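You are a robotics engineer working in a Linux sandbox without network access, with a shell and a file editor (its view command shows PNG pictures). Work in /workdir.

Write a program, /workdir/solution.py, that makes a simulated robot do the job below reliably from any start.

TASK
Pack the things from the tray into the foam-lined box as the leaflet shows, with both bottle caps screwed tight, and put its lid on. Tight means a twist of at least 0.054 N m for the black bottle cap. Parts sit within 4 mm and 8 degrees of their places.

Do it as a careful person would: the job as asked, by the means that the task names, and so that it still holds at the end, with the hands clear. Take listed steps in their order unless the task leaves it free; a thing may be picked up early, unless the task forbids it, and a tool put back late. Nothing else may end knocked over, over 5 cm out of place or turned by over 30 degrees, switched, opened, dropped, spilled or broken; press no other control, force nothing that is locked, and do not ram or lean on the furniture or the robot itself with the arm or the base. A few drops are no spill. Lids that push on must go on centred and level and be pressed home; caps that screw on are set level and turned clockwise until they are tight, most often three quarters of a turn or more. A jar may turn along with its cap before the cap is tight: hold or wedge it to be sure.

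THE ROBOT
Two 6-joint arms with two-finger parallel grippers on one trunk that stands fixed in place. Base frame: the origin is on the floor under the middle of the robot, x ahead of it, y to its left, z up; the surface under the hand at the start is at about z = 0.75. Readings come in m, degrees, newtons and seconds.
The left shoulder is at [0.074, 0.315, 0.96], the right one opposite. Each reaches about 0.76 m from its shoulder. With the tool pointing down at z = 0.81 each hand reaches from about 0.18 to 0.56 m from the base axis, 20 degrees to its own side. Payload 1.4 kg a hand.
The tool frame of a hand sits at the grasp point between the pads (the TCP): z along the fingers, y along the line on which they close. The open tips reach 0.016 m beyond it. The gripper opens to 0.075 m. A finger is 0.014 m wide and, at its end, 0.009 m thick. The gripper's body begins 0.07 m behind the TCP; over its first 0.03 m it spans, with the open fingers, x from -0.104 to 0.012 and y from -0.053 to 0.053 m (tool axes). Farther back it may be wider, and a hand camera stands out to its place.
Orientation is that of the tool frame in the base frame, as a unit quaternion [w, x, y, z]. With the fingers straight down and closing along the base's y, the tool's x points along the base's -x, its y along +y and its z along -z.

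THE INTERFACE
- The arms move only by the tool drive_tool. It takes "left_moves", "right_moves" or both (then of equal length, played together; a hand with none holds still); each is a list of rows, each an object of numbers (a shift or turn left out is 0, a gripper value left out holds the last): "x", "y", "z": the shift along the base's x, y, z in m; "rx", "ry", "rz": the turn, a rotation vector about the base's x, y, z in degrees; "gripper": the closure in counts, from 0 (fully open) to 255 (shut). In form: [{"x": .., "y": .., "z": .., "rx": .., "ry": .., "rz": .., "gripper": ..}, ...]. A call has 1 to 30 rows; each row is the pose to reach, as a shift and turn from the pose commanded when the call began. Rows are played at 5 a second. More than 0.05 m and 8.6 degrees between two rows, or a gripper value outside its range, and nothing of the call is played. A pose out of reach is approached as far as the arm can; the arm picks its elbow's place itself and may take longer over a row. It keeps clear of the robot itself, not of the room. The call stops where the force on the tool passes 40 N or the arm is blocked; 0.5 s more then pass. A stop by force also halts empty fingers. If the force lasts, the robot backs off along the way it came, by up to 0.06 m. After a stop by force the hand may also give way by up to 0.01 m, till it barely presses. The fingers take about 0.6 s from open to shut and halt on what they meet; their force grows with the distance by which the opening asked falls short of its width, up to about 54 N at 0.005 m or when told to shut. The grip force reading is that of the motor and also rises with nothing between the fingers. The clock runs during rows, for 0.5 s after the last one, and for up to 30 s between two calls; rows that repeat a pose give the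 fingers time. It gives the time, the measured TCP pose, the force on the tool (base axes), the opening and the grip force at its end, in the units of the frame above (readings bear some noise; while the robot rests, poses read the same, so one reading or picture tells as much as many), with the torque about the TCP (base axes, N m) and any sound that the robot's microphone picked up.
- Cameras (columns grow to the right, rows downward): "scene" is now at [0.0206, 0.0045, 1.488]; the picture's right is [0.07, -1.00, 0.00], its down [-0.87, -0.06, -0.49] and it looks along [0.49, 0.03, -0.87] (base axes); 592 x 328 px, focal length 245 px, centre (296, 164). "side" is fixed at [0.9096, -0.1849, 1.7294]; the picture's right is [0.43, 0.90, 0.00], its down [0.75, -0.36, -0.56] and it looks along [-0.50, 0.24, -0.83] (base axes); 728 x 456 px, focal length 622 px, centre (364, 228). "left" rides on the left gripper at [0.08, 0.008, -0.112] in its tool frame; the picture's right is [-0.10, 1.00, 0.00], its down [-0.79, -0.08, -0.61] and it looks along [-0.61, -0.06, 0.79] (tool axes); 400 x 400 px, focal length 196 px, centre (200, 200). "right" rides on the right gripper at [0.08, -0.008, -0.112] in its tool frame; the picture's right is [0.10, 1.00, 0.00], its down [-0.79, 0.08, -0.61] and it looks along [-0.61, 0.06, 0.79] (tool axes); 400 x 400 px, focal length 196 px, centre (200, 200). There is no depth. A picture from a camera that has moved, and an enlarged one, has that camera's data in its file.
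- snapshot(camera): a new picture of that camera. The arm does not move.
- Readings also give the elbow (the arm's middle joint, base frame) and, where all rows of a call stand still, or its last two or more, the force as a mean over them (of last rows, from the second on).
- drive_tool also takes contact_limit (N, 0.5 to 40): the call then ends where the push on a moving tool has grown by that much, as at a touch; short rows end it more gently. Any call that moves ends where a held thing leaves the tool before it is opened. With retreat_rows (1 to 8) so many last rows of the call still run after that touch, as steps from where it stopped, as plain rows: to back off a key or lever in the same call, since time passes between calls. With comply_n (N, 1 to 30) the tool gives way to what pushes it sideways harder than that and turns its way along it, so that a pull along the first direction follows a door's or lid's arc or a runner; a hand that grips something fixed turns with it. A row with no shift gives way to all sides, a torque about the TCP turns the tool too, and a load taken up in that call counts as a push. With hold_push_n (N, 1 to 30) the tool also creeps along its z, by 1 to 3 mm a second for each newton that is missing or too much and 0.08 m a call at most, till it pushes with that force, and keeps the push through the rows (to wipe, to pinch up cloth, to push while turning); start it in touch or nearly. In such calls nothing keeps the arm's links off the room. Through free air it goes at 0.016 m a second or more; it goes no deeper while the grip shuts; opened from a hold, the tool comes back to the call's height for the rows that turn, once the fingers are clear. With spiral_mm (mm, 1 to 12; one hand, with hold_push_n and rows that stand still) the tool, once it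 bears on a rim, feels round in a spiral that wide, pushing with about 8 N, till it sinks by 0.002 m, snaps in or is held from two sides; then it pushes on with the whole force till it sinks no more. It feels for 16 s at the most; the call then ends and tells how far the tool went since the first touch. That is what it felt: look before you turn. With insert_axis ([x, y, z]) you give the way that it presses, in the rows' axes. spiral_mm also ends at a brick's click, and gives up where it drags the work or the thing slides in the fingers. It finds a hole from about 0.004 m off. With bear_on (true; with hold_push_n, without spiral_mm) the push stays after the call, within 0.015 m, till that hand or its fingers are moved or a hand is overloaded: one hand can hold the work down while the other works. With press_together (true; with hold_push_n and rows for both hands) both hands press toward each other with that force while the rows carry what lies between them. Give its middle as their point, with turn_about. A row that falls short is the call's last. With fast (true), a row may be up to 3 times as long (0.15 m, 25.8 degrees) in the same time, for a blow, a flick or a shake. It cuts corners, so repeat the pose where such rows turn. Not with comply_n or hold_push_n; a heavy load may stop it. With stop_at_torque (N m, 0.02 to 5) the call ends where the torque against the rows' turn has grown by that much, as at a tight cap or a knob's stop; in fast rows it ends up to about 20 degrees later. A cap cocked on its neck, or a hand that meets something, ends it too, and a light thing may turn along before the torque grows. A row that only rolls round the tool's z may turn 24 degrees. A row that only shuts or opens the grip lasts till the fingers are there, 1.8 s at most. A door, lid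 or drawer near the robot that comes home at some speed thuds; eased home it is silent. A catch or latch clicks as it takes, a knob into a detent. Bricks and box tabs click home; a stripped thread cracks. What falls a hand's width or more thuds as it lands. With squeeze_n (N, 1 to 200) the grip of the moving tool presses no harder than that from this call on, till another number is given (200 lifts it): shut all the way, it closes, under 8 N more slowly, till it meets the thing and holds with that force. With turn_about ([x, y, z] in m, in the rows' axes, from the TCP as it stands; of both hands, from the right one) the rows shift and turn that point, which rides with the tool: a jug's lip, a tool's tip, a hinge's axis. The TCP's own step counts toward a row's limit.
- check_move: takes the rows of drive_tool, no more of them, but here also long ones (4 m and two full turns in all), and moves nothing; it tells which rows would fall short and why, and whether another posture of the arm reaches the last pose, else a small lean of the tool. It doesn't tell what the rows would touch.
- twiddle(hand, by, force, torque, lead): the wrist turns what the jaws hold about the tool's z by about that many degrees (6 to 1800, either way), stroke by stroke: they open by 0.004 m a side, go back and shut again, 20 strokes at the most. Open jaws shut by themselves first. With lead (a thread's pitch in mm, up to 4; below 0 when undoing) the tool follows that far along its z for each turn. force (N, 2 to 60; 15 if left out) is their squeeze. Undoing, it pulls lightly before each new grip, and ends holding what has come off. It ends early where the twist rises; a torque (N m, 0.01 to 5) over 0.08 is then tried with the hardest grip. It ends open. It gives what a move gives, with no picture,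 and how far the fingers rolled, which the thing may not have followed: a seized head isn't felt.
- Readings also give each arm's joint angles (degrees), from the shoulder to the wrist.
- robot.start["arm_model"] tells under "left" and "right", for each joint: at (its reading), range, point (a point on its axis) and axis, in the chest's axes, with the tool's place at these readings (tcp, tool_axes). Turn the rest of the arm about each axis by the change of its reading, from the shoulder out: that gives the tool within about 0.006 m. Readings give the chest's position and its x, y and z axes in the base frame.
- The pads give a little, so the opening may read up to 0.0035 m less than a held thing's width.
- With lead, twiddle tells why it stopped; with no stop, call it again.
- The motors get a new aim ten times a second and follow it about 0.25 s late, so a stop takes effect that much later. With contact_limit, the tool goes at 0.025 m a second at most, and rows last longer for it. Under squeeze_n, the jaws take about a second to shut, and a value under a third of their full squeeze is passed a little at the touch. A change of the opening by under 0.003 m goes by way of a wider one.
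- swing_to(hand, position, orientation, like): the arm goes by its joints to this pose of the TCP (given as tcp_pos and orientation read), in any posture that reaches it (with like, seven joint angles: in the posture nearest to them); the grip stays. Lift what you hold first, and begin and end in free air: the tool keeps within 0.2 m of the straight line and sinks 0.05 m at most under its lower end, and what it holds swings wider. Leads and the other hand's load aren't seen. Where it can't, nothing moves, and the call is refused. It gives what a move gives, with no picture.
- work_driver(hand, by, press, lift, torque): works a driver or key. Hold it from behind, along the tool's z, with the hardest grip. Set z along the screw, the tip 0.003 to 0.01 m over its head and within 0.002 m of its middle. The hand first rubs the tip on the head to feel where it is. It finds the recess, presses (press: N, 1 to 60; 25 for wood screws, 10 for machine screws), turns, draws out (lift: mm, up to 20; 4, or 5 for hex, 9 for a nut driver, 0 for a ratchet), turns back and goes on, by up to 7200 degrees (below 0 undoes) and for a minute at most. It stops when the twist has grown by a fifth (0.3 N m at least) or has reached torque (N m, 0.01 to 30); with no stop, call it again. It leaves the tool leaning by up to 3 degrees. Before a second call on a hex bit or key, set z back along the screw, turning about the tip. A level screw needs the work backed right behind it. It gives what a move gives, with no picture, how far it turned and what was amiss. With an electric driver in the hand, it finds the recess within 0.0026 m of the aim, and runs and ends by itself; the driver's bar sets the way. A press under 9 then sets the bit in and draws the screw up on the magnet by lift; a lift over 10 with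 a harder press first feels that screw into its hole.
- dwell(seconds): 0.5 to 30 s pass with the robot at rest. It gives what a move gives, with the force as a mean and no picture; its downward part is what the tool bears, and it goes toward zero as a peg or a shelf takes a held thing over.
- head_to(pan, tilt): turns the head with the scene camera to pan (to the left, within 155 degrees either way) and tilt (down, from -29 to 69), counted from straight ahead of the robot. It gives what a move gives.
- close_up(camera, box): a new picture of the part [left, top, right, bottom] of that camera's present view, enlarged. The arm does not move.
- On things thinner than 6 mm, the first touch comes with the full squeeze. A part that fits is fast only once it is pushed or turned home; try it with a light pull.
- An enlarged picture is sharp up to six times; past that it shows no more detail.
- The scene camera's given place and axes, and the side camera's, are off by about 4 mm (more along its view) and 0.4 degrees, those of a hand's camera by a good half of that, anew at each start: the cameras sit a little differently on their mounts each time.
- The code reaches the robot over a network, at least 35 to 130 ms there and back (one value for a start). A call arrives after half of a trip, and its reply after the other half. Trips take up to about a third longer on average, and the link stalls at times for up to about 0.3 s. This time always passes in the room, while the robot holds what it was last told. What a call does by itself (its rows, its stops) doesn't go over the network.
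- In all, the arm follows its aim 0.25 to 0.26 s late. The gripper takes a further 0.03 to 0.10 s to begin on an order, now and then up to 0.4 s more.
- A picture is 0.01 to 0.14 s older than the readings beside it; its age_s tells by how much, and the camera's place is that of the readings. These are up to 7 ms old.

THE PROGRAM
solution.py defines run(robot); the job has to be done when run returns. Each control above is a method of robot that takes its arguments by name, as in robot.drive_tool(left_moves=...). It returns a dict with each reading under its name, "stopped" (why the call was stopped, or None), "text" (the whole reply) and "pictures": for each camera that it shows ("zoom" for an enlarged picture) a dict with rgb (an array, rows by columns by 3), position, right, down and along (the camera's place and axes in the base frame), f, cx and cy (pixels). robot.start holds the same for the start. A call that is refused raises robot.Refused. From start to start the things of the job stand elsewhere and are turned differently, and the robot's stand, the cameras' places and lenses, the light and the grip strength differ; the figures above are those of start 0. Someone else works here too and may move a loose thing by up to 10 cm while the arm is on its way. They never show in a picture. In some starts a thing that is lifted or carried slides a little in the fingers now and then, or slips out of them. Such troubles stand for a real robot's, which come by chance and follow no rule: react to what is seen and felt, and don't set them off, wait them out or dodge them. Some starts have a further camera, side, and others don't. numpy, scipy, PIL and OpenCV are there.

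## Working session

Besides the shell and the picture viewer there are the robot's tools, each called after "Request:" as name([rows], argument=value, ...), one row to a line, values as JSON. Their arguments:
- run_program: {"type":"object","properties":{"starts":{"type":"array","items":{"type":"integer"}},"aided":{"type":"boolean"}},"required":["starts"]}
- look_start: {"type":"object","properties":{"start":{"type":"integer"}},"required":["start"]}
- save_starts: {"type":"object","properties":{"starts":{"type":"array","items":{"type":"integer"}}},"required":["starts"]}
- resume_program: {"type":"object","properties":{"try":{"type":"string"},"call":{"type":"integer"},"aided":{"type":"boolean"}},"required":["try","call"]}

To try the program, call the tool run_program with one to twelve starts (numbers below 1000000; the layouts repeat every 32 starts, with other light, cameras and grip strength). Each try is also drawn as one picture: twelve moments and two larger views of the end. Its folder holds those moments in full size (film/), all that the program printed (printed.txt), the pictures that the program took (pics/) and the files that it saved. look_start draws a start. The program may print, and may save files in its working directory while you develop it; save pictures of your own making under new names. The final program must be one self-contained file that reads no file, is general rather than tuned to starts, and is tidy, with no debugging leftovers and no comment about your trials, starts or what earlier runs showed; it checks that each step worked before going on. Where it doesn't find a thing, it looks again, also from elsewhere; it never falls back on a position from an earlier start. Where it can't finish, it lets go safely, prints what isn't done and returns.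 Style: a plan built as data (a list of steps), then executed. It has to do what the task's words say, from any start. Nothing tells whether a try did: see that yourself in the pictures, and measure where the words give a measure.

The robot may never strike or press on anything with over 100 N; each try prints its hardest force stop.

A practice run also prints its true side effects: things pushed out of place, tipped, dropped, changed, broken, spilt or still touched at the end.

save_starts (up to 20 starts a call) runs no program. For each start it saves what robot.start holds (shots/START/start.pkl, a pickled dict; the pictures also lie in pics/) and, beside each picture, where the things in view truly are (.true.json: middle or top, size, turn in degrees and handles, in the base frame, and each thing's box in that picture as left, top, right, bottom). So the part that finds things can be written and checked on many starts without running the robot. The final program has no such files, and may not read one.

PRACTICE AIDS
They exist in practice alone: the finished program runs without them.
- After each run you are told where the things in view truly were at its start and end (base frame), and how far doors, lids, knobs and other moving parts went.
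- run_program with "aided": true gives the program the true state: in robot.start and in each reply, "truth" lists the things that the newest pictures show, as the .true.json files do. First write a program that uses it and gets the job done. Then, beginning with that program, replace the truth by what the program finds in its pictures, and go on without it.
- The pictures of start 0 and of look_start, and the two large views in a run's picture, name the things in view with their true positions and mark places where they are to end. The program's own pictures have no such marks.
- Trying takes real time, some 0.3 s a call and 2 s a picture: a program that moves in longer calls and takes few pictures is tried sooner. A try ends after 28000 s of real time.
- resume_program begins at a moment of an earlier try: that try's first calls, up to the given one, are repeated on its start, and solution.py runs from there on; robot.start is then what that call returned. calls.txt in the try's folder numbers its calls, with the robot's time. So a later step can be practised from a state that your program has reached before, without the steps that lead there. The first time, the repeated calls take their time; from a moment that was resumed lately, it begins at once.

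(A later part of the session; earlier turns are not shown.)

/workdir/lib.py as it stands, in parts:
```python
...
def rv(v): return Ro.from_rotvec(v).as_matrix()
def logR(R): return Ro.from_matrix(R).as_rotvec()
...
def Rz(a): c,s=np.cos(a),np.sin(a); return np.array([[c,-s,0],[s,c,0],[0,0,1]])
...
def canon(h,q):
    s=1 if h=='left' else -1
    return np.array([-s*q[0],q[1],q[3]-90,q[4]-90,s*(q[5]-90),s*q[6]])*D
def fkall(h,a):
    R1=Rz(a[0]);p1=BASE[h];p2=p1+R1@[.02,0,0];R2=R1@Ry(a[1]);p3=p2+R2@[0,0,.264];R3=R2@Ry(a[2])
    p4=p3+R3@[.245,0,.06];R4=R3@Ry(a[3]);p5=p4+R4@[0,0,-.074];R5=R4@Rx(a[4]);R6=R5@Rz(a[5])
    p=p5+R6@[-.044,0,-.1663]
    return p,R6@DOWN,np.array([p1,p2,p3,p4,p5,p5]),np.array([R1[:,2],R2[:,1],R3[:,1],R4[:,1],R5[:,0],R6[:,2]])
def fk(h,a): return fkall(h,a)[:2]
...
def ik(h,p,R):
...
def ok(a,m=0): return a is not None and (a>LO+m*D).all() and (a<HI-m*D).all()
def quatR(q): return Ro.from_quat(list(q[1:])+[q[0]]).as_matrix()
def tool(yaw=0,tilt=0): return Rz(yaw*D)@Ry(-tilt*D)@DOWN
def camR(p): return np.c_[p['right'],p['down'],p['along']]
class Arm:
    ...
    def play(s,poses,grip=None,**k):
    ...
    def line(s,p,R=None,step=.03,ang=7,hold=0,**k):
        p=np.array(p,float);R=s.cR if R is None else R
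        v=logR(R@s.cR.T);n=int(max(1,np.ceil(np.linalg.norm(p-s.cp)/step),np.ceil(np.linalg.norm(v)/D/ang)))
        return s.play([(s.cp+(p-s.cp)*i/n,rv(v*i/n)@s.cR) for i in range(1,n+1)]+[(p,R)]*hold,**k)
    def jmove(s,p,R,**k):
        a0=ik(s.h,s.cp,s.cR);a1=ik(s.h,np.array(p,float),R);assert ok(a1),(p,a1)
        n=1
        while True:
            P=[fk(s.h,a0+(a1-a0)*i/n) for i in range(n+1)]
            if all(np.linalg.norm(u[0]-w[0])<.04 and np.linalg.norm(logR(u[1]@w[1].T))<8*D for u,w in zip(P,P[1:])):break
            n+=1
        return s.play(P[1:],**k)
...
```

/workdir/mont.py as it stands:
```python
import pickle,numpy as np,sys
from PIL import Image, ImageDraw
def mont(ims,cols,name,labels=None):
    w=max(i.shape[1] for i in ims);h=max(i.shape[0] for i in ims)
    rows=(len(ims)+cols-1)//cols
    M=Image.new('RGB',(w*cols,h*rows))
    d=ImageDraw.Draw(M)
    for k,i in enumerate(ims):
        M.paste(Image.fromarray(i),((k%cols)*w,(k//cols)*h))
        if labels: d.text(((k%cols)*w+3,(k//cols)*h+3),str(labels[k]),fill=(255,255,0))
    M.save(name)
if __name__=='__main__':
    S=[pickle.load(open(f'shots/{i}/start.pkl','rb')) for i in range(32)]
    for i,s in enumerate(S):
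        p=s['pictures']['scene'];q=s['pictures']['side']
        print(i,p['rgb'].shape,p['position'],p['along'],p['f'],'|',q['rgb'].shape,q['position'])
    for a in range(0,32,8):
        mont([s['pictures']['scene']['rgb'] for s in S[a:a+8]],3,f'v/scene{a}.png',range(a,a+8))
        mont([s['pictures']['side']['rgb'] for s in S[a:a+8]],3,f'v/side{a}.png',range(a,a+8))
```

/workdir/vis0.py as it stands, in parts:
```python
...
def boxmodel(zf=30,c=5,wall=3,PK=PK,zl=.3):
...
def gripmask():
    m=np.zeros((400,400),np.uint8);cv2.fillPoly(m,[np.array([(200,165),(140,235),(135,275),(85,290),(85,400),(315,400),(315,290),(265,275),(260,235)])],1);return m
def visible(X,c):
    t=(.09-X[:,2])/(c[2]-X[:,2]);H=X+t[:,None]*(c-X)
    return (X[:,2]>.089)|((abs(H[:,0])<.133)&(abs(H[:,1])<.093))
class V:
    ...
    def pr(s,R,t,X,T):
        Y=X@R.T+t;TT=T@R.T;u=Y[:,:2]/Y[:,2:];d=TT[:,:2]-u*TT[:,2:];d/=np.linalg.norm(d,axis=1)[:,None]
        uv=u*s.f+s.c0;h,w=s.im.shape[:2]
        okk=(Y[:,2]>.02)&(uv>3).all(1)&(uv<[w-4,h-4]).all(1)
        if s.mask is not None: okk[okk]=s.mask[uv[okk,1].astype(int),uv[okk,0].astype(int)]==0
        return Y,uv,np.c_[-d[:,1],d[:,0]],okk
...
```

```bash
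cd /workdir; cat > t3.py <<'E'
from vis0 import *
import sys
from scipy.optimize import least_squares
out=pickle.load(open(sys.argv[1] if len(sys.argv)>1 else 'pnp.pkl','rb'))
def grav(h,a):
    p,R,P,A=fkall(h,a)
    pts=[(P[1]+P[2])/2,(P[2]+P[3])/2,(P[3]+P[4])/2,P[4]+R@[0,0,.02],p+R@[-.04,0,-.09]];m=[1.3,1.0,.4,.35,.6]
    return np.array([sum(np.cross(x-P[j],[0,0,-9.81*mm])@A[j] for i,(x,mm) in enumerate(zip(pts,m)) if i+1>=j) for j in range(6)])
for st in out:
  res,Rb,tb=out[st]
  for h in ('right','left'):
    if st==1 and h=='right': continue
    rs=[r for r in res if r['e']['h']==h];qm=np.percentile([r['q'] for r in rs],80);rs=[r for r in rs if r['q']>.75*qm]
    data=[];pa=None
    for r in rs:
        rd=r['e']['rd'];p=np.array(rd[h+'_tcp_pos']);R=quatR(rd[h+'_orientation']);a=canon(h,rd[h+'_joint angles']);pic=r['e']['pic']
        a2=ik(h,p,R);a=a if a2 is None else a2
        if np.abs(ik(h,r['e']['cp'],r['e']['cR'])-a)[3]>3*D: pa=a;continue
        data.append((a,R.T@(pic['position']-p),R.T@camR(pic),grav(h,a),r,np.sign(a-pa) if pa is not None else 0*a));pa=a
    def f(x,mode):
        o=[];Rb2=rv(x[27:30]*D)@Rb;tb2=tb+x[12:15]/1e3
        for a,c,Rc,g,r,sg in data:
            p,R=fk(h,a+x[:6]*D+(x[15:21]*g*D if mode>0 else 0)+(x[21:27]*sg*D if mode>1 else 0))
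            C=p+R@(c+x[6:9]/1e3);RC=R@rv(x[9:12]*D)@Rc
            Rt=Rb2@r['R'].T;ct=tb2-Rt@r['t']
            o.append(np.r_[(ct-C)*1e3,logR(Rt@RC.T)/D*4])
        return np.r_[np.ravel(o),x[:6]/5,x[6:9]/10,x[9:12]/.4,x[12:15]/30,x[15:27]/3,x[27:]/.5]
    for mode in (0,1,2):
        s=least_squares(f,np.zeros(30),args=(mode,),loss='soft_l1');e=s.fun[:6*len(data)].reshape(-1,6)/[1,1,1,4,4,4];x=s.x
        print(st,h,len(data),mode,'rms',np.round(e.std(0),2),'off',x[:6].round(1),'cam',x[6:12].round(1),'box',x[12:15].round(1),x[27:].round(1),*(['k',x[15:21].round(2)] if mode else []),*(['b',x[21:27].round(2)] if mode>1 else []))
E
python3 t3.py
```

```text
6 right 26 0 rms [0.67 0.73 0.59 0.14 0.2  0.15] off [ 0.4  0.1 -0.1  1.6 -0.7  2.5] cam [ 0.2 -0.4 -2.2  0.1 -0.2 -0. ] box [-6.8  0.6  3.8] [ 0.3  0.3 -0. ]
6 right 26 1 rms [0.69 0.58 0.37 0.1  0.11 0.15] off [ 0.5 -0.5  0.5  1.9 -0.8  2.5] cam [ 0.1 -0.4 -0.8  0.  -0.2 -0. ] box [-8.6 -0.7  3. ] [ 0.1  0.5 -0. ] k [-0.    0.06 -0.16  0.97  0.8   0.46]
6 right 26 2 rms [0.55 0.43 0.31 0.07 0.11 0.06] off [ 0.3 -0.3  0.2  2.  -0.7  2.6] cam [ 0.2 -0.3 -1.6  0.1 -0.2 -0. ] box [-8.5 -0.6  3.7] [ 0.1  0.6 -0. ] k [ 0.    0.07 -0.13  0.79  0.84  0.12] b [-0.13 -0.05 -0.02 -0.06 -0.02 -0.05]
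6 left 26 0 rms [0.66 0.57 0.33 0.15 0.14 0.14] off [ 0.9  0.3  0.9 -0.3 -2.4 -3.9] cam [ 3.7 -3.1 -1.  -0.1  0.   0. ] box [-4.4 -1.5 -2.4] [-0.5  0.8 -0. ]
6 left 26 1 rms [0.64 0.6  0.23 0.06 0.07 0.13] off [ 0.9 -0.1  0.4 -0.  -2.3 -3.9] cam [ 3.7 -3.2  0.1 -0.1 -0.   0. ] box [-5.7  0.1 -4.2] [-0.2  1.  -0. ] k [0.   0.05 0.1  0.46 1.1  0.73]
6 left 26 2 rms [0.32 0.33 0.21 0.06 0.05 0.04] off [ 0.9  0.2  0.5  0.1 -2.3 -4. ] cam [ 3.7 -3.2 -0.7 -0.  -0.   0. ] box [-5.1  0.3 -4. ] [-0.1  1.1 -0. ] k [0.   0.05 0.03 0.42 1.12 0.09] b [-0.14 -0.03 -0.02 -0.03 -0.03 -0.06]
7 right 26 0 rms [0.65 0.74 0.54 0.19 0.19 0.28] off [ 0.2  0.   0.3 -0.5 -0.6  0.9] cam [ 1.2  0.6 -2.6  0.1 -0.2 -0. ] box [0.2 2.1 0.4] [ 0.5  0.5 -0. ]
7 right 26 1 rms [0.56 0.66 0.46 0.14 0.12 0.28] off [ 0.3 -0.3 -0.5 -0.2 -0.6  0.9] cam [ 1.2  0.7 -0.7  0.1 -0.2 -0. ] box [-1.7  1.  -1.5] [ 0.3  0.8 -0. ] k [-0.    0.06  0.12  0.71  0.72  0.35]
7 right 26 2 rms [0.39 0.55 0.41 0.12 0.11 0.14] off [ 0.2  0.  -0.7 -0.2 -0.7  1. ] cam [ 1.2  0.7 -0.9  0.1 -0.3 -0. ] box [-2.   0.  -3.3] [ 0.1  1.  -0. ] k [-0.    0.06  0.16  0.65  0.67 -0.23] b [-0.14 -0.03 -0.03 -0.05 -0.06 -0.19]
7 left 21 0 rms [5.07 5.65 4.33 1.12 1.27 0.24] off [ 0.4  0.5 -1.3  8.1  1.3 -1.5] cam [-0.8 -1.6 -1.7  0.   0.2  0. ] box [-26.3   2.5  14.4] [-1.1  0.2  0. ]
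7 left 21 1 rms [5.11 5.65 4.23 1.11 1.2  0.25] off [ 0.4  0.3 -3.6  8.2  1.4 -1.5] cam [-1.  -1.8  0.7  0.1  0.2  0. ] box [-27.    3.5  11.3] [-0.9  0.4  0. ] k [-0.    0.03  0.45  0.49  0.76  1.48]
7 left 21 2 rms [5.09 5.48 3.96 1.1  1.17 0.13] off [ 0.2  0.7 -3.9  7.7  1.6 -1.3] cam [-1.3 -1.4 -0.6  0.2  0.1  0. ] box [-28.1   4.7   8.2] [-0.6  0.5  0. ] k [0.   0.02 0.62 0.6  0.67 0.16] b [-0.18 -0.15 -0.34 -0.12 -0.06 -0.19]
1 left 26 0 rms [1.12 0.85 0.99 0.15 0.21 0.13] off [-0.3 -0.1  1.  -1.9  1.1  2.1] cam [-0.6  1.4 -3.9 -0.3 -0.1 -0. ] box [ 2.3 -1.5  0.8] [-0.6  0.3  0. ]
1 left 26 1 rms [1.12 0.84 0.93 0.15 0.21 0.13] off [-0.3 -0.4 -0.  -1.8  1.2  2.1] cam [-0.7  1.4 -3.  -0.3 -0.1 -0. ] box [ 1.7 -0.8 -0.6] [-0.4  0.4  0. ] k [-0.    0.03  0.23 -0.    0.36  0.93]
1 left 26 2 rms [0.91 0.6  0.92 0.14 0.2  0.1 ] off [-0.3 -0.2  0.4 -1.6  1.2  2. ] cam [-0.6  1.3 -3.8 -0.3 -0.1 -0. ] box [ 1.9 -0.2 -0.8] [-0.3  0.4  0. ] k [0.   0.04 0.08 0.03 0.11 0.  ] b [-0.13 -0.06 -0.02 -0.04 -0.03 -0.09]
```

```bash
cd /workdir; cat > t4.py <<'E'
from vis0 import *
out=pickle.load(open('pnp.pkl','rb'))
res,Rb,tb=out[7];h='left'
for r in res:
    if r['e']['h']!=h or r['q']<.5: continue
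    rd=r['e']['rd'];p=np.array(rd[h+'_tcp_pos']);R=quatR(rd[h+'_orientation']);a=canon(h,rd[h+'_joint angles']);pic=r['e']['pic']
    c,Rc=R.T@(pic['position']-p),R.T@camR(pic);Rt=Rb@r['R'].T;ct=tb-Rt@r['t'];RT=Rt@Rc.T;pT=ct-RT@c
    A=Rz(a[0]).T
    W=p-R@[.044,0,.1663];WT=pT-RT@[.044,0,.1663]
    print((a/D).round(0),'%5.0f'%((a[1]+a[2]+a[3])/D),(A@logR(RT@R.T)/D).round(1),(A@(pT-p)*1e3).round(1),(A@(WT-W)*1e3).round(1),round(r['q'],2),(fk(h,a)[0]-p).round(4)*1e3)
E
python3 t4.py
```

```text
[-54.  24.  -6. -38.  10. -58.]   -19 [ 2.1 14.4 -0.8] [  6.4  22.1 -17.8] [ 45.   16.4 -18. ] 0.71 [ 0.2 -0.3  0. ]
[-56.  26.  11. -67.   0. -58.]   -30 [ 2.6  7.7 -0.1] [ 11.4  26.8 -10.4] [32.5 19.7 -5.2] 0.68 [-0.   0.  -0.1]
[-62.  49. -49. -16.  14.   9.]   -16 [ 2.3  8.8 -0.6] [-13.6  26.6 -13.1] [ 11.8  19.6 -16. ] 0.7 [-0.3 -0.3 -0.1]
[-30.  14.  19. -60.  -3.  93.]   -27 [ 2.7  7.8 -0.8] [  0.1  13.5 -22.3] [ 21.2   7.4 -10.9] 0.76 [-0.6 -0.2 -0.5]
[-55.  50. -54. -15.  -6. -51.]   -19 [ 2.9  7.8 -0.4] [-13.7  25.4 -19.3] [  9.3  16.9 -17.9] 0.72 [-0.3  0.1  0.4]
[ -37.   33.  -24.  -10.   -2. -107.]    -1 [ 2.7  7.3 -1. ] [-4.5 13.7 -6.9] [16.1  6.  -8.1] 0.68 [ 0.4  0.3 -0. ]
[-40.  26.   5. -65.   7.  20.]   -34 [ 2.5  8.3 -0.4] [ -4.   19.5 -19.3] [ 19.8  12.6 -12.9] 0.66 [-0.6 -0.2 -0.2]
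[-46.  46. -30. -44.  -3.  -9.]   -28 [ 2.7  8.3 -0.2] [ -7.8  21.4 -18.6] [ 16.6  13.5 -14.7] 0.71 [-0.1  0.1 -0.1]
[-51.  35. -17. -52.  -2.  21.]   -34 [ 2.8  8.5 -0.3] [ -6.4  22.5 -23. ] [ 18.   14.8 -15. ] 0.67 [0.1 0.2 0.1]
[-49.  31. -22. -19.  -1.  12.]   -10 [ 2.4  8.2 -1.1] [-5.4 19.4 -8.5] [ 19.2  11.8 -11.8] 0.65 [-0.  -0.  -0.3]
[-48.  47. -49. -14.   7.  72.]   -16 [ 2.6  8.6 -1.2] [-11.   21.1 -22.1] [ 14.9  13.9 -18.1] 0.76 [ 0.   0.6 -0.7]
[-36.  23.   5. -38. -12.  59.]    -9 [ 2.8  2.9 -0.9] [24.  17.7 11.9] [33.   9.8 15.1] 0.76 [-0.   0.1 -0.4]
[-46.  43. -39. -12.   6.  27.]    -8 [ 2.3  8.2 -0.8] [-6.9 20.8 -8.7] [ 17.2  13.5 -12.5] 0.71 [-0.4 -0.2 -0.6]
[-52.  36. -13. -49.  14. -74.]   -26 [2.5 8.7 0. ] [ -7.5  22.3 -19.7] [ 14.3  16.  -16.3] 0.71 [ 0.1  0.1 -0.3]
[-36.  39. -35. -19.   2.  39.]   -15 [ 2.6  8.  -1.1] [ -4.5  14.7 -11.5] [ 19.6   7.  -10.9] 0.74 [-0.3 -0.2 -0. ]
[-60.   9.  27. -64.   7. -33.]   -28 [ 2.2  8.6 -0.2] [-11.7  26.4 -16. ] [ 12.6  20.2 -13. ] 0.72 [ 0.1 -0.1 -0.2]
[-58.  13.  12. -53.   6.  -6.]   -28 [ 2.9  8.6 -0.8] [ -9.3  22.5 -15.5] [ 15.5  14.5 -12.8] 0.69 [ 0.2 -0.1 -0.3]
[-50.  48. -30. -40.  10. -25.]   -23 [ 2.5  9.5 -0.7] [-12.8  19.  -19.2] [ 13.7  12.1 -19.3] 0.7 [0.  0.3 0.2]
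[-53.  22.  -6. -41.   8. -15.]   -24 [ 2.6  8.5 -0.4] [ -8.3  22.8 -13.6] [ 16.3  15.3 -12.9] 0.71 [-0.  -0.2  0. ]
[-54.  39. -17. -18.   3. -56.]     3 [ 2.4  7.9 -0.7] [-7.2 23.9 -1.4] [14.2 16.8 -9.6] 0.7 [-0.   0.2 -0.3]
[-23.  11.  21. -54.  -1.  36.]   -23 [ 2.5  7.7 -0.9] [ -0.6   8.6 -13.4] [22.6  1.5 -9.6] 0.72 [-0.1  0.2 -0.1]
[-25.   4.  24. -58. -12.  87.]   -29 [ 2.9  7.4 -0.6] [  3.8  12.8 -22.6] [ 22.9   6.3 -10.6] 0.75 [ 0.3  0.2 -0. ]
[ -41.   44.  -28.  -13.   -2. -109.]     4 [ 2.4  7.5 -1.1] [-6.9 19.  -4.9] [14.2 11.8 -7.5] 0.71 [-0.6 -0.3 -0.3]
[-50.  18.  11. -50.  -0.   8.]   -21 [ 2.5  8.6 -0.9] [ -8.7  24.5 -12.5] [ 17.   17.  -11.4] 0.67 [-0.2  0.  -0.1]
```

```bash
cd /workdir; cat > t4.py <<'E'
from vis0 import *
from mont import mont
out=pickle.load(open('pnp.pkl','rb'))
X,T,I,ids=boxmodel();ims=[]
res,Rb,tb=out[7];h='left'
for i,r in enumerate([r for r in res if r['e']['h']==h]):
    rd=r['e']['rd'];p=np.array(rd[h+'_tcp_pos']);R=quatR(rd[h+'_orientation']);a=canon(h,rd[h+'_joint angles']);pic=r['e']['pic']
    c,Rc=R.T@(pic['position']-p),R.T@camR(pic)
    if i<4 or 11<i<16: print(i,round(r['q'],2),c*1e3,Rc[:,2],rd['t'],pic['age_s'],((ik(h,r['e']['cp'],r['e']['cR'])-a)/D).round(1),[l for l in rd['text'].split('\n') if not l.startswith(('left_','right_','chest','t:'))])
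    if i in (1,2,13):
        v=V(pic,gripmask());im=cv2.resize(pic['rgb'],None,fx=1.5,fy=1.5);Y,uv,n,k=v.pr(r['R'],r['t'],X,T);k&=visible(X,-r['R'].T@r['t'])
        for u in uv[k]: im[int(u[1]*1.5+1),int(u[0]*1.5+1)]=(255,255,0)
        ims.append(im[:450])
mont(ims,3,'v/a.png')
E
python3 t4.py
```

```text
0 0.13 [  79.1956    8.4981 -112.9712] [-0.61   -0.0573  0.7903] 91.7 0.12 [ 0.2  1.  -0.4 15.1 -0.2 -0.7] ["left joints allow a turn about the tool's z of: [50.0, 0.0]"]
1 0.71 [  78.8443    7.7124 -110.8187] [-0.6089 -0.0645  0.7906] 93.1 0.12 [-0.1 -1.   0.7 -0.8  0.  -0.2] ["left joints allow a turn about the tool's z of: [60.0, -180.0]"]
2 0.68 [  77.9544    8.8783 -112.3528] [-0.6103 -0.0549  0.7903] 94.4 0.111 [-0.  -1.8  1.1 -1.9 -0.5 -0.2] ["left joints allow a turn about the tool's z of: [60.0, -180.0]"]
3 0.7 [  79.1447    7.9992 -112.5006] [-0.6081 -0.0616  0.7915] 96.8 0.121 [-0.2  0.5 -1.5  0.9  0.4  0.3] ["left joints allow a turn about the tool's z of: [130.0, -110.0]"]
12 0.76 [  79.6927    7.7805 -111.9947] [-0.6085 -0.0586  0.7913] 128.0 0.137 [ 0.2  0.6 -1.7  6.3  0.1  0.2] ["left joints allow a turn about the tool's z of: [10.0, -40.0]"]
13 0.76 [  79.6742    7.9563 -111.5051] [-0.6082 -0.0591  0.7917] 129.4 0.128 [-0.   0.   0.5 -0.4 -0.  -0.2] ["left joints allow a turn about the tool's z of: [180.0, -50.0]"]
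14 0.71 [  79.3652    7.5562 -111.8947] [-0.6077 -0.0603  0.7919] 131.2 0.119 [-0.3  0.4 -1.   1.5  0.6 -0.2] ["left joints allow a turn about the tool's z of: [150.0, -90.0]"]
15 0.71 [  79.1162    7.791  -112.2828] [-0.608  -0.0606  0.7917] 134.7 0.136 [-0.2 -0.5  0.5 -0.6  0.2 -0.3] ["left joints allow a turn about the tool's z of: [40.0, -200.0]"]
```

View /workdir/v/a.png

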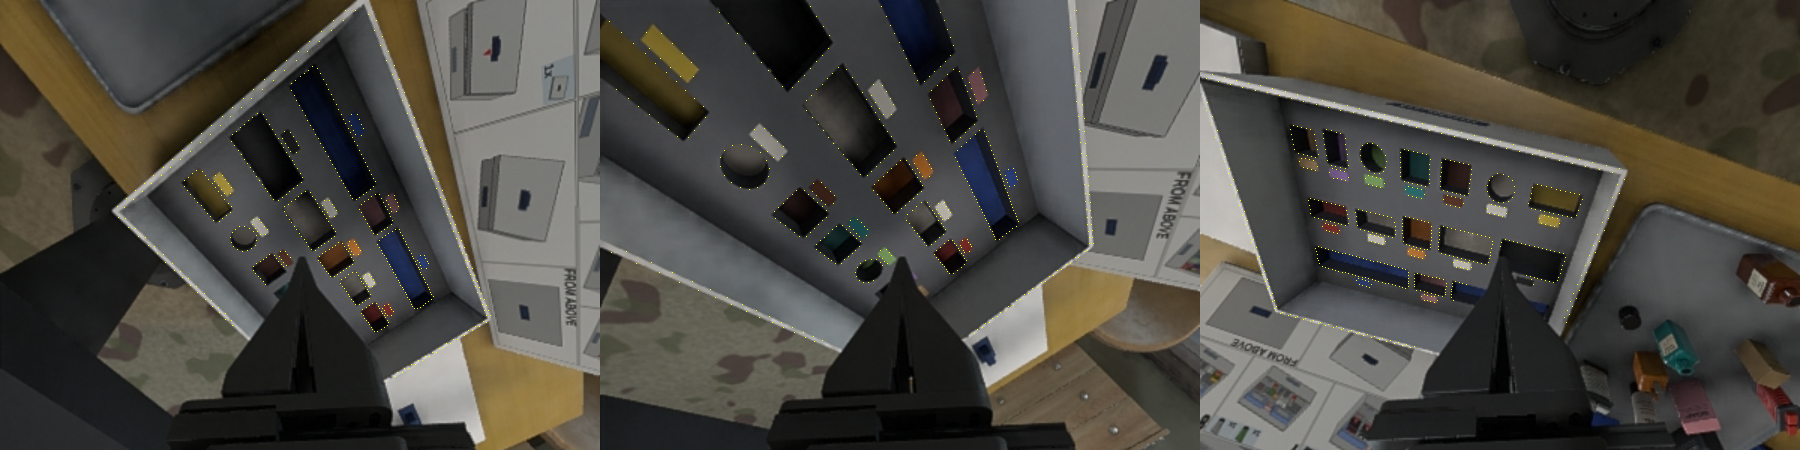

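```bash
cd /workdir; cat > solution.py <<'E'
import sys,time;sys.path.insert(0,'/workdir')
from lib import *
def run(robot):
    R=Arm(robot,'right');L=Arm(robot,'left');log=[];mot=[]
    box=[t for t in robot.start['truth'] if 'box' in t['name']][0];B=np.array(box['centre'])
    def snap(A,tag,cam=None,box=None):
        cam=cam or A.h
        r=robot.snapshot(camera=cam) if box is None else robot.close_up(camera=cam,box=box)
        pic=list(r['pictures'].values())[0]
        log.append(dict(tag=tag,h=A.h,pic=pic,rd={k:v for k,v in A.last.items() if k!='pictures'},cp=A.cp,cR=A.cR))
    A=R
    A.jmove([B[0]-.02,B[1]-.05,.88],tool(90,0))
    a0=ik(A.h,A.cp,A.cR)
    def go(a,tag,hold=0):
        A.play([fk(A.h,a)]*(1+hold));mot.append((tag,A.last['t'],a,A.a,A.p,A.R,A.f,A.last['right_ft_torque']))
    for v in list(np.arange(1,7))+list(np.arange(5,-7,-1))+list(np.arange(-5,1)): go(a0+v*.25*D*np.array([1,1,-1,1,1,1]),'tri')
    for k in range(3): go(a0,'rest',5)
    for v in (2,0,-2,0,5,0,-5,0): go(a0+v*D*np.array([1,1,-1,1,1,1]),'step')
    for g in (0,64,128,192,255):
        A.line(A.cp,grip=g,hold=1);snap(A,'fing',box=[80,130,320,370])
    R.jmove([.3,-.4,.97],tool(0,0))
    T=[t for t in robot.start['truth'] if 'box' not in t['name']];C=np.median([t['centre'] for t in T],0)
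    L.line(L.cp,grip=255)
    for dx,dy,z,yaw,tilt in [(-.09,0,.93,0,5),(0,0,.92,0,10),(.07,0,.9,0,20),(-.03,.04,.9,-80,0),(-.03,-.04,.9,80,0),(-.06,-.07,.88,20,15),(-.06,.07,.88,-20,15),(.02,-.06,.89,-20,30),(.02,.07,.89,20,30)]:
        p=np.array([C[0]+dx,C[1]+dy,z])
        for k in range(20):
            if ok(ik('left',p,tool(yaw,tilt)),1) and ik('left',p,tool(yaw,tilt))[3]<-15*D:break
            p[0]-=.01
        else: continue
        L.jmove(p,tool(yaw,tilt));snap(L,'tray');snap(L,'tray',box=[20,20,210,210]);snap(L,'tray',box=[190,20,380,210])
    pickle.dump((log,mot,robot.start['truth']),open('log.pkl','wb'))
E
```

```text
(no output)
```

Request:
run_program(starts=[21,12], aided=true)

```text
start 21: the program crashed; ended at 32 s after 33 calls; force stops 0; side effects: none; picture: runs/007_start21/film.png
truly, at the start (base frame, m): foam-lined travel box middle [0.337, -0.001, 0.795], turned -91.0 degrees; brown bath oil bottle middle [0.357, 0.348, 0.785], turned 86.0 degrees; teal mouthwash bottle middle [0.248, 0.32, 0.785], turned -110.0 degrees; blue travel battery middle [0.523, 0.385, 0.787], turned -90.0 degrees; blue travel battery middle [0.523, 0.245, 0.787], turned -90.0 degrees; pink soap carton middle [0.395, 0.345, 0.782], turned -90.0 degrees; black travel adaptor middle [0.459, 0.41, 0.785], turned -90.0 degrees; white mat heater middle [0.459, 0.315, 0.79], turned -90.0 degrees; orange cube charger middle [0.385, 0.292, 0.782], turned 17.0 degrees; white cable reel middle [0.449, 0.265, 0.784], turned 179.0 degrees; red cable reel middle [0.395, 0.415, 0.784], turned -90.0 degrees; white shower gel tube middle [0.265, 0.369, 0.792], turned 121.0 degrees; green hand cream tube middle [0.327, 0.393, 0.792], turned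 176.0 degrees; yellow plaster carton middle [0.276, 0.257, 0.779], turned -40.0 degrees; purple cotton bud carton middle [0.395, 0.215, 0.79], turned -90.0 degrees; beige thread carton middle [0.315, 0.43, 0.777], turned 94.0 degrees
truly, at the end (base frame, m): foam-lined travel box middle [0.337, -0.001, 0.795], turned -91.0 degrees; brown bath oil bottle middle [0.357, 0.348, 0.785], turned 86.0 degrees; teal mouthwash bottle middle [0.248, 0.32, 0.785], turned -110.0 degrees; blue travel battery middle [0.523, 0.385, 0.787], turned -90.0 degrees; blue travel battery middle [0.523, 0.245, 0.787], turned -90.0 degrees; pink soap carton middle [0.395, 0.345, 0.782], turned -90.0 degrees; black travel adaptor middle [0.459, 0.41, 0.785], turned -90.0 degrees; white mat heater middle [0.459, 0.315, 0.79], turned -90.0 degrees; orange cube charger middle [0.385, 0.292, 0.782], turned 17.0 degrees; white cable reel middle [0.449, 0.265, 0.784], turned 179.0 degrees; red cable reel middle [0.395, 0.415, 0.784], turned -90.0 degrees; white shower gel tube middle [0.265, 0.369, 0.792], turned 121.0 degrees; green hand cream tube middle [0.327, 0.393, 0.792], turned 176.0 degrees; yellow plaster carton middle [0.276, 0.257, 0.779], turned -40.0 degrees; purple cotton bud carton middle [0.395, 0.215, 0.79], turned -90.0 degrees; beige thread carton middle [0.315, 0.43, 0.777], turned 94.0 degrees
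Traceback (most recent call last):
  File "solution.py", line 18, in run
    for v in (2,0,-2,0,5,0,-5,0): go(a0+v*D*np.array([1,1,-1,1,1,1]),'step')
                                  ~~^^^^^^^^^^^^^^^^^^^^^^^^^^^^^^^^^^^^^^^^
  File "solution.py", line 15, in go
    A.play([fk(A.h,a)]*(1+hold));mot.append((tag,A.last['t'],a,A.a,A.p,A.R,A.f,A.last['right_ft_torque']))
    ~~~~~~^^^^^^^^^^^^^^^^^^^^^^
  File "/workdir/lib.py", line 50, in play
    r=s.r.drive_tool(**{s.h+'_moves':rows},**k);s.cp,s.cR=p,R;s.upd(r)
Refused: row 1 steps farther than a row can; nothing moved

start 12: the program crashed; ended at 30 s after 33 calls; force stops 0; side effects: none; picture: runs/007_start12/film.png
truly, at the start (base frame, m): foam-lined travel box middle [0.318, -0.098, 0.795], turned -92.0 degrees; brown bath oil bottle middle [0.306, 0.089, 0.785], turned -85.0 degrees; teal mouthwash bottle middle [0.287, 0.242, 0.785], turned -33.0 degrees; blue travel battery middle [0.523, 0.285, 0.787], turned -90.0 degrees; blue travel battery middle [0.523, 0.145, 0.787], turned -90.0 degrees; pink soap carton middle [0.336, 0.248, 0.782], turned -102.0 degrees; black travel adaptor middle [0.479, 0.289, 0.785], turned -85.0 degrees; white mat heater middle [0.613, 0.166, 0.786], turned -32.0 degrees; orange cube charger middle [0.415, 0.263, 0.782], turned 178.0 degrees; white cable reel middle [0.453, 0.1, 0.784], turned 107.0 degrees; red cable reel middle [0.383, 0.307, 0.784], turned -27.0 degrees; white shower gel tube middle [0.245, 0.099, 0.792], turned -38.0 degrees; green hand cream tube middle [0.446, 0.212, 0.792], turned -57.0 degrees; yellow plaster carton middle [0.27, 0.156, 0.779], turned 149.0 degrees; purple cotton bud carton middle [0.404, 0.079, 0.79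], turned -92.0 degrees; beige thread carton middle [0.431, 0.166, 0.777], turned -3.0 degrees
truly, at the end (base frame, m): foam-lined travel box middle [0.318, -0.098, 0.795], turned -92.0 degrees; brown bath oil bottle middle [0.306, 0.089, 0.785], turned -85.0 degrees; teal mouthwash bottle middle [0.287, 0.242, 0.785], turned -33.0 degrees; blue travel battery middle [0.523, 0.285, 0.787], turned -90.0 degrees; blue travel battery middle [0.523, 0.145, 0.787], turned -90.0 degrees; pink soap carton middle [0.336, 0.248, 0.782], turned -102.0 degrees; black travel adaptor middle [0.479, 0.289, 0.785], turned -85.0 degrees; white mat heater middle [0.613, 0.166, 0.786], turned -32.0 degrees; orange cube charger middle [0.415, 0.263, 0.782], turned 178.0 degrees; white cable reel middle [0.453, 0.1, 0.784], turned 107.0 degrees; red cable reel middle [0.383, 0.307, 0.784], turned -27.0 degrees; white shower gel tube middle [0.245, 0.099, 0.792], turned -38.0 degrees; green hand cream tube middle [0.446, 0.212, 0.792], turned -57.0 degrees; yellow plaster carton middle [0.27, 0.156, 0.779], turned 149.0 degrees; purple cotton bud carton middle [0.404, 0.079, 0.79], turned -92.0 degrees; beige thread carton middle [0.431, 0.166, 0.777], turned -3.0 degrees
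Traceback (most recent call last):
  File "solution.py", line 18, in run
    for v in (2,0,-2,0,5,0,-5,0): go(a0+v*D*np.array([1,1,-1,1,1,1]),'step')
                                  ~~^^^^^^^^^^^^^^^^^^^^^^^^^^^^^^^^^^^^^^^^
  File "solution.py", line 15, in go
    A.play([fk(A.h,a)]*(1+hold));mot.append((tag,A.last['t'],a,A.a,A.p,A.R,A.f,A.last['right_ft_torque']))
    ~~~~~~^^^^^^^^^^^^^^^^^^^^^^
  File "/workdir/lib.py", line 50, in play
    r=s.r.drive_tool(**{s.h+'_moves':rows},**k);s.cp,s.cR=p,R;s.upd(r)
Refused: row 1 steps farther than a row can; nothing moved
```

```bash
cd /workdir; python3 -c "
from lib import *
from mont import mont
import glob
for st in (21,12):
  log,mot,T=pickle.load(open(glob.glob(f'runs/007_start{st}/log.pkl')[0],'rb'))
  a0=mot[-1][2];print(st,a0/D)
  for m in mot[::1 if st==21 else 3]: print(m[0],m[1],'%.2f'%((m[2]-a0)[0]/D),((m[3]-m[2])/D).round(1),m[6],m[7])
  if st==21: mont([e['pic']['rgb'] for e in log[5:] if e['pic']['f']>300],5,'v/a.png',range(30))
"
```

```text
Traceback (most recent call last):
  File "<string>", line 6, in <module>
    log,mot,T=pickle.load(open(glob.glob(f'runs/007_start{st}/log.pkl')[0],'rb'))
                               ~~~~~~~~~~~~~~~~~~~~~~~~~~~~~~~~~~~~~~~~^^^
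IndexError: list index out of range
```

View /workdir/v/a.png

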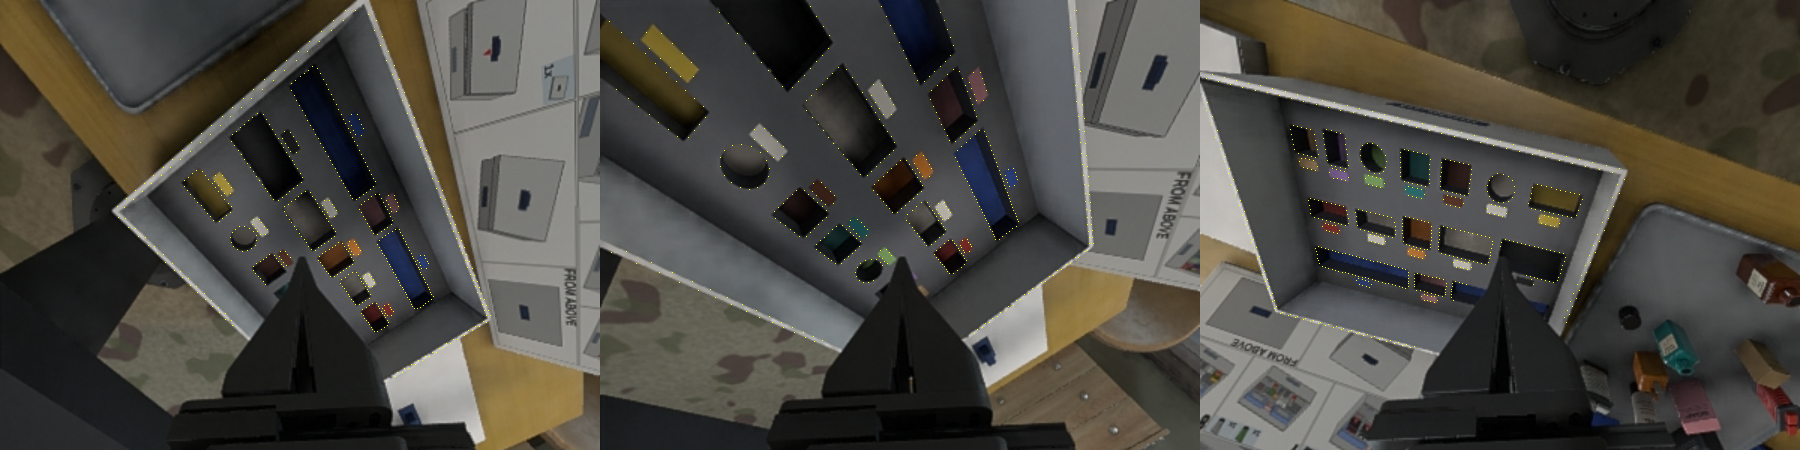

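```bash
cd /workdir; python3 - <<'E'
s=open('solution.py').read()
s=s.replace("(2,0,-2,0,5,0,-5,0)","(1,0,-1,0,3,0,-3,0)")
s=s.replace("    pickle.dump(","""    rng=np.random.default_rng(1);A=L;n=0
    while n<10:
            p=B+rng.uniform([-.15,-.2,0],[.12,.3,0]);p[2]=rng.uniform(.9,.97)
            d=p-BASE[A.h];az=np.arctan2(d[1],d[0])
            Rr=Rz(az)@rv(np.array([rng.normal()*8,-rng.uniform(-10,35),0])*D)@Rz(rng.uniform(-115,115)*D)@DOWN
            a=ik(A.h,p,Rr)
            if not ok(a,2) or (p-Rr@[.044,0,.1663])[0]>B[0]+.08 or a[3]>-18*D: continue
            c=p+Rr@[.08,0,-.112]
            if c[2]<.93 or c[0]>B[0]+.12 or c[0]<.2: continue
            v=Rr.T@(B-c);ang=np.arctan2(-v[0],v[2])/D
            if not(0<ang<35) or abs(np.arctan2(v[1],v[2]))>32*D: continue
            n+=1;A.jmove(p,Rr,grip=255);snap(A,'box')
    pickle.dump(""")
open('solution.py','w').write(s)
E
```

```text
(no output)
```

Request:
run_program(starts=[12], aided=true)

```text
start 12: the program ran to its end; ended at 97 s after 104 calls; force stops 0; side effects: none; picture: runs/008_start12/film.png
truly, at the start (base frame, m): foam-lined travel box middle [0.318, -0.098, 0.795], turned -92.0 degrees; brown bath oil bottle middle [0.306, 0.089, 0.785], turned -85.0 degrees; teal mouthwash bottle middle [0.287, 0.242, 0.785], turned -33.0 degrees; blue travel battery middle [0.523, 0.285, 0.787], turned -90.0 degrees; blue travel battery middle [0.523, 0.145, 0.787], turned -90.0 degrees; pink soap carton middle [0.336, 0.248, 0.782], turned -102.0 degrees; black travel adaptor middle [0.479, 0.289, 0.785], turned -85.0 degrees; white mat heater middle [0.613, 0.166, 0.786], turned -32.0 degrees; orange cube charger middle [0.415, 0.263, 0.782], turned 178.0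 degrees; white cable reel middle [0.453, 0.1, 0.784], turned 107.0 degrees; red cable reel middle [0.383, 0.307, 0.784], turned -27.0 degrees; white shower gel tube middle [0.245, 0.099, 0.792], turned -38.0 degrees; green hand cream tube middle [0.446, 0.212, 0.792], turned -57.0 degrees; yellow plaster carton middle [0.27, 0.156, 0.779], turned 149.0 degrees; purple cotton bud carton middle [0.404, 0.079, 0.79], turned -92.0 degrees; beige thread carton middle [0.431, 0.166, 0.777], turned -3.0 degrees
truly, at the end (base frame, m): foam-lined travel box middle [0.318, -0.098, 0.795], turned -92.0 degrees; brown bath oil bottle middle [0.306, 0.089, 0.785], turned -85.0 degrees; teal mouthwash bottle middle [0.287, 0.242, 0.785], turned -33.0 degrees; blue travel battery middle [0.523, 0.285, 0.787], turned -90.0 degrees; blue travel battery middle [0.523, 0.145, 0.787], turned -90.0 degrees; pink soap carton middle [0.336, 0.248, 0.782], turned -102.0 degrees; black travel adaptor middle [0.479, 0.289, 0.785], turned -85.0 degrees; white mat heater middle [0.613, 0.166, 0.786], turned -32.0 degrees; orange cube charger middle [0.415, 0.263, 0.782], turned 178.0 degrees; white cable reel middle [0.453, 0.1, 0.784], turned 107.0 degrees; red cable reel middle [0.383, 0.307, 0.784], turned -27.0 degrees; white shower gel tube middle [0.245, 0.099, 0.792], turned -38.0 degrees; green hand cream tube middle [0.446, 0.212, 0.792], turned -57.0 degrees; yellow plaster carton middle [0.27, 0.156, 0.779], turned 149.0 degrees; purple cotton bud carton middle [0.404, 0.079, 0.79], turned -92.0 degrees; beige thread carton middle [0.431, 0.166, 0.777], turned -3.0 degrees
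```

```bash
cd /workdir; python3 -c "
from lib import *
from mont import mont
import glob
for st in (12,):
  log,mot,T=pickle.load(open(glob.glob(f'runs/008_start{st}/log.pkl')[0],'rb'))
  a0=mot[-1][2];print(st,a0/D)
  for m in mot: print(m[0],m[1],'%.2f'%((m[2]-a0)[0]/D),((m[3]-m[2])/D).round(1),m[6],m[7])
  mont([e['pic']['rgb'] for e in log[5:] if e['pic']['f']>300][2:],4,'v/a.png',range(2,30))
"
```

```text
12 [ 39.4725  12.1987  24.3601 -36.5588   0.      50.5275]
tri 3.8 0.25 [-0.2  0.2  0.1  0.  -0.  -0.1] [-1.1 -0.4 -1.4] [0.0, 0.01, -0.03]
tri 4.5 0.50 [-0.3 -0.1  0.2 -0.1 -0.1 -0.1] [ 0.1 -0.1 -0.2] [0.01, -0.03, 0.0]
tri 5.3 0.75 [-0.2 -0.   0.1  0.  -0.2 -0.3] [-0.1 -0.7 -0.4] [-0.02, -0.02, 0.02]
tri 6.1 1.00 [-0.4 -0.3  0.3 -0.2 -0.2 -0.3] [-1.  -0.4 -0.1] [0.04, 0.01, -0.01]
tri 6.9 1.25 [-0.3 -0.2  0.2 -0.1 -0.3 -0.2] [-1.1 -1.  -0.2] [-0.02, 0.0, -0.03]
tri 7.7 1.50 [-0.3  0.   0.  -0.  -0.2 -0. ] [-0.8 -0.8 -0.7] [-0.01, -0.05, 0.03]
tri 8.4 1.25 [-0.   0.3 -0.2  0.2 -0.   0.1] [ 0.6 -0.2  0.8] [0.0, 0.0, 0.02]
tri 9.2 1.00 [-0.2  0.2 -0.1  0.1  0.2  0.5] [0.1 1.  0.3] [0.0, 0.01, -0.01]
tri 10.0 0.75 [ 0.1  0.3 -0.2  0.2  0.   0. ] [2.8 1.9 0.4] [0.0, 0.01, 0.04]
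tri 10.8 0.50 [ 0.2  0.1 -0.1  0.3  0.1  0.2] [1.4 0.5 0.2] [0.03, 0.0, 0.02]
tri 11.6 0.25 [ 0.1  0.2 -0.   0.1  0.2  0. ] [1.2 0.9 0. ] [0.02, 0.02, 0.06]
tri 12.3 0.00 [ 0.1  0.3 -0.2  0.2  0.3  0.3] [0.7 0.8 0. ] [0.0, 0.01, 0.0]
tri 13.1 -0.25 [ 0.1  0.3 -0.1  0.2  0.3  0.1] [ 1.2  1.2 -0.8] [0.02, 0.04, 0.01]
tri 13.9 -0.50 [ 0.2  0.2 -0.1  0.3  0.2  0.3] [-1.   0.4 -0.8] [0.0, 0.01, 0.03]
tri 14.7 -0.75 [ 0.3  0.3 -0.2  0.3  0.2  0.1] [-0.3  0.1 -1. ] [0.02, 0.02, 0.02]
tri 15.4 -1.00 [ 0.2  0.2 -0.3  0.4  0.2  0.1] [ 0.5  0.2 -0.4] [-0.01, -0.01, 0.01]
tri 16.2 -1.25 [ 0.2  0.2 -0.   0.1  0.2  0.1] [1.2 1.4 0.2] [-0.01, 0.04, 0.01]
tri 17.0 -1.50 [ 0.1  0.2 -0.1  0.3  0.3  0.1] [-1.2 -0.5 -0.2] [0.01, 0.01, -0.02]
tri 17.8 -1.25 [-0.  -0.   0.2  0.2  0.  -0.3] [ 0.2 -0.3 -1. ] [-0.02, 0.0, 0.03]
tri 18.6 -1.00 [-0.1 -0.2  0.2  0.1 -0.2 -0.2] [ 1.5  0.8 -0.5] [0.03, 0.0, -0.05]
tri 19.4 -0.75 [-0.1 -0.1  0.2  0.1 -0.2 -0.3] [-1.5 -1.1  0.1] [0.02, -0.01, -0.03]
tri 20.1 -0.50 [-0.2 -0.2  0.   0.1 -0.1 -0.3] [-1.5 -2.1  0. ] [0.05, -0.02, -0.03]
tri 20.9 -0.25 [-0.2 -0.3  0.2 -0.1 -0.2 -0.2] [-1.9 -2.2 -0.6] [0.02, -0.02, -0.05]
tri 21.7 0.00 [-0.2 -0.1  0.1 -0.1 -0.2 -0.2] [1.9 1.1 0.2] [0.01, 0.03, -0.03]
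rest 23.5 0.00 [-0.1 -0.1  0.1 -0.  -0.2 -0.2] [ 0.   0.2 -0.4] [-0.06, -0.01, 0.0]
rest 25.2 0.00 [-0.1 -0.1  0.  -0.  -0.2 -0.2] [ 0.  -1.3  0.1] [-0.01, -0.04, 0.02]
rest 27.0 0.00 [-0.1 -0.1  0.  -0.  -0.2 -0.2] [0.  0.1 0.5] [-0.02, 0.0, -0.02]
step 27.8 1.00 [-0.2 -0.4  0.3 -0.3 -0.3 -0.5] [ 0.   1.  -0.1] [-0.05, -0.02, -0.05]
step 28.6 0.00 [ 0.2  0.3 -0.2  0.3 -0.   0.1] [0.  0.3 0.1] [-0.02, 0.02, 0.03]
step 29.4 -1.00 [ 0.1  0.3 -0.4  0.3  0.1  0.1] [ 1.6  1.1 -0.2] [0.0, 0.03, 0.0]
step 30.1 0.00 [-0.3 -0.4  0.1  0.1 -0.  -0.1] [ 0.1 -0.5 -0.3] [0.02, -0.05, 0.0]
step 30.9 3.00 [-0.1 -0.3  0.3 -0.3 -0.3 -0.5] [ 0.1 -1.3  0.5] [0.01, -0.06, 0.01]
step 31.7 0.00 [ 0.1  0.5 -0.6  0.6  0.3  0.5] [ 1.   1.  -0.1] [0.0, 0.06, 0.05]
step 32.5 -3.00 [ 0.2  0.1 -0.3  0.4  0.2  0.3] [1.6 0.6 0.2] [-0.01, 0.06, -0.01]
step 33.2 0.00 [-0.2 -0.5  0.4  0.1 -0.3 -0.1] [-2.3 -2.1 -0.5] [0.03, -0.01, -0.02]
```

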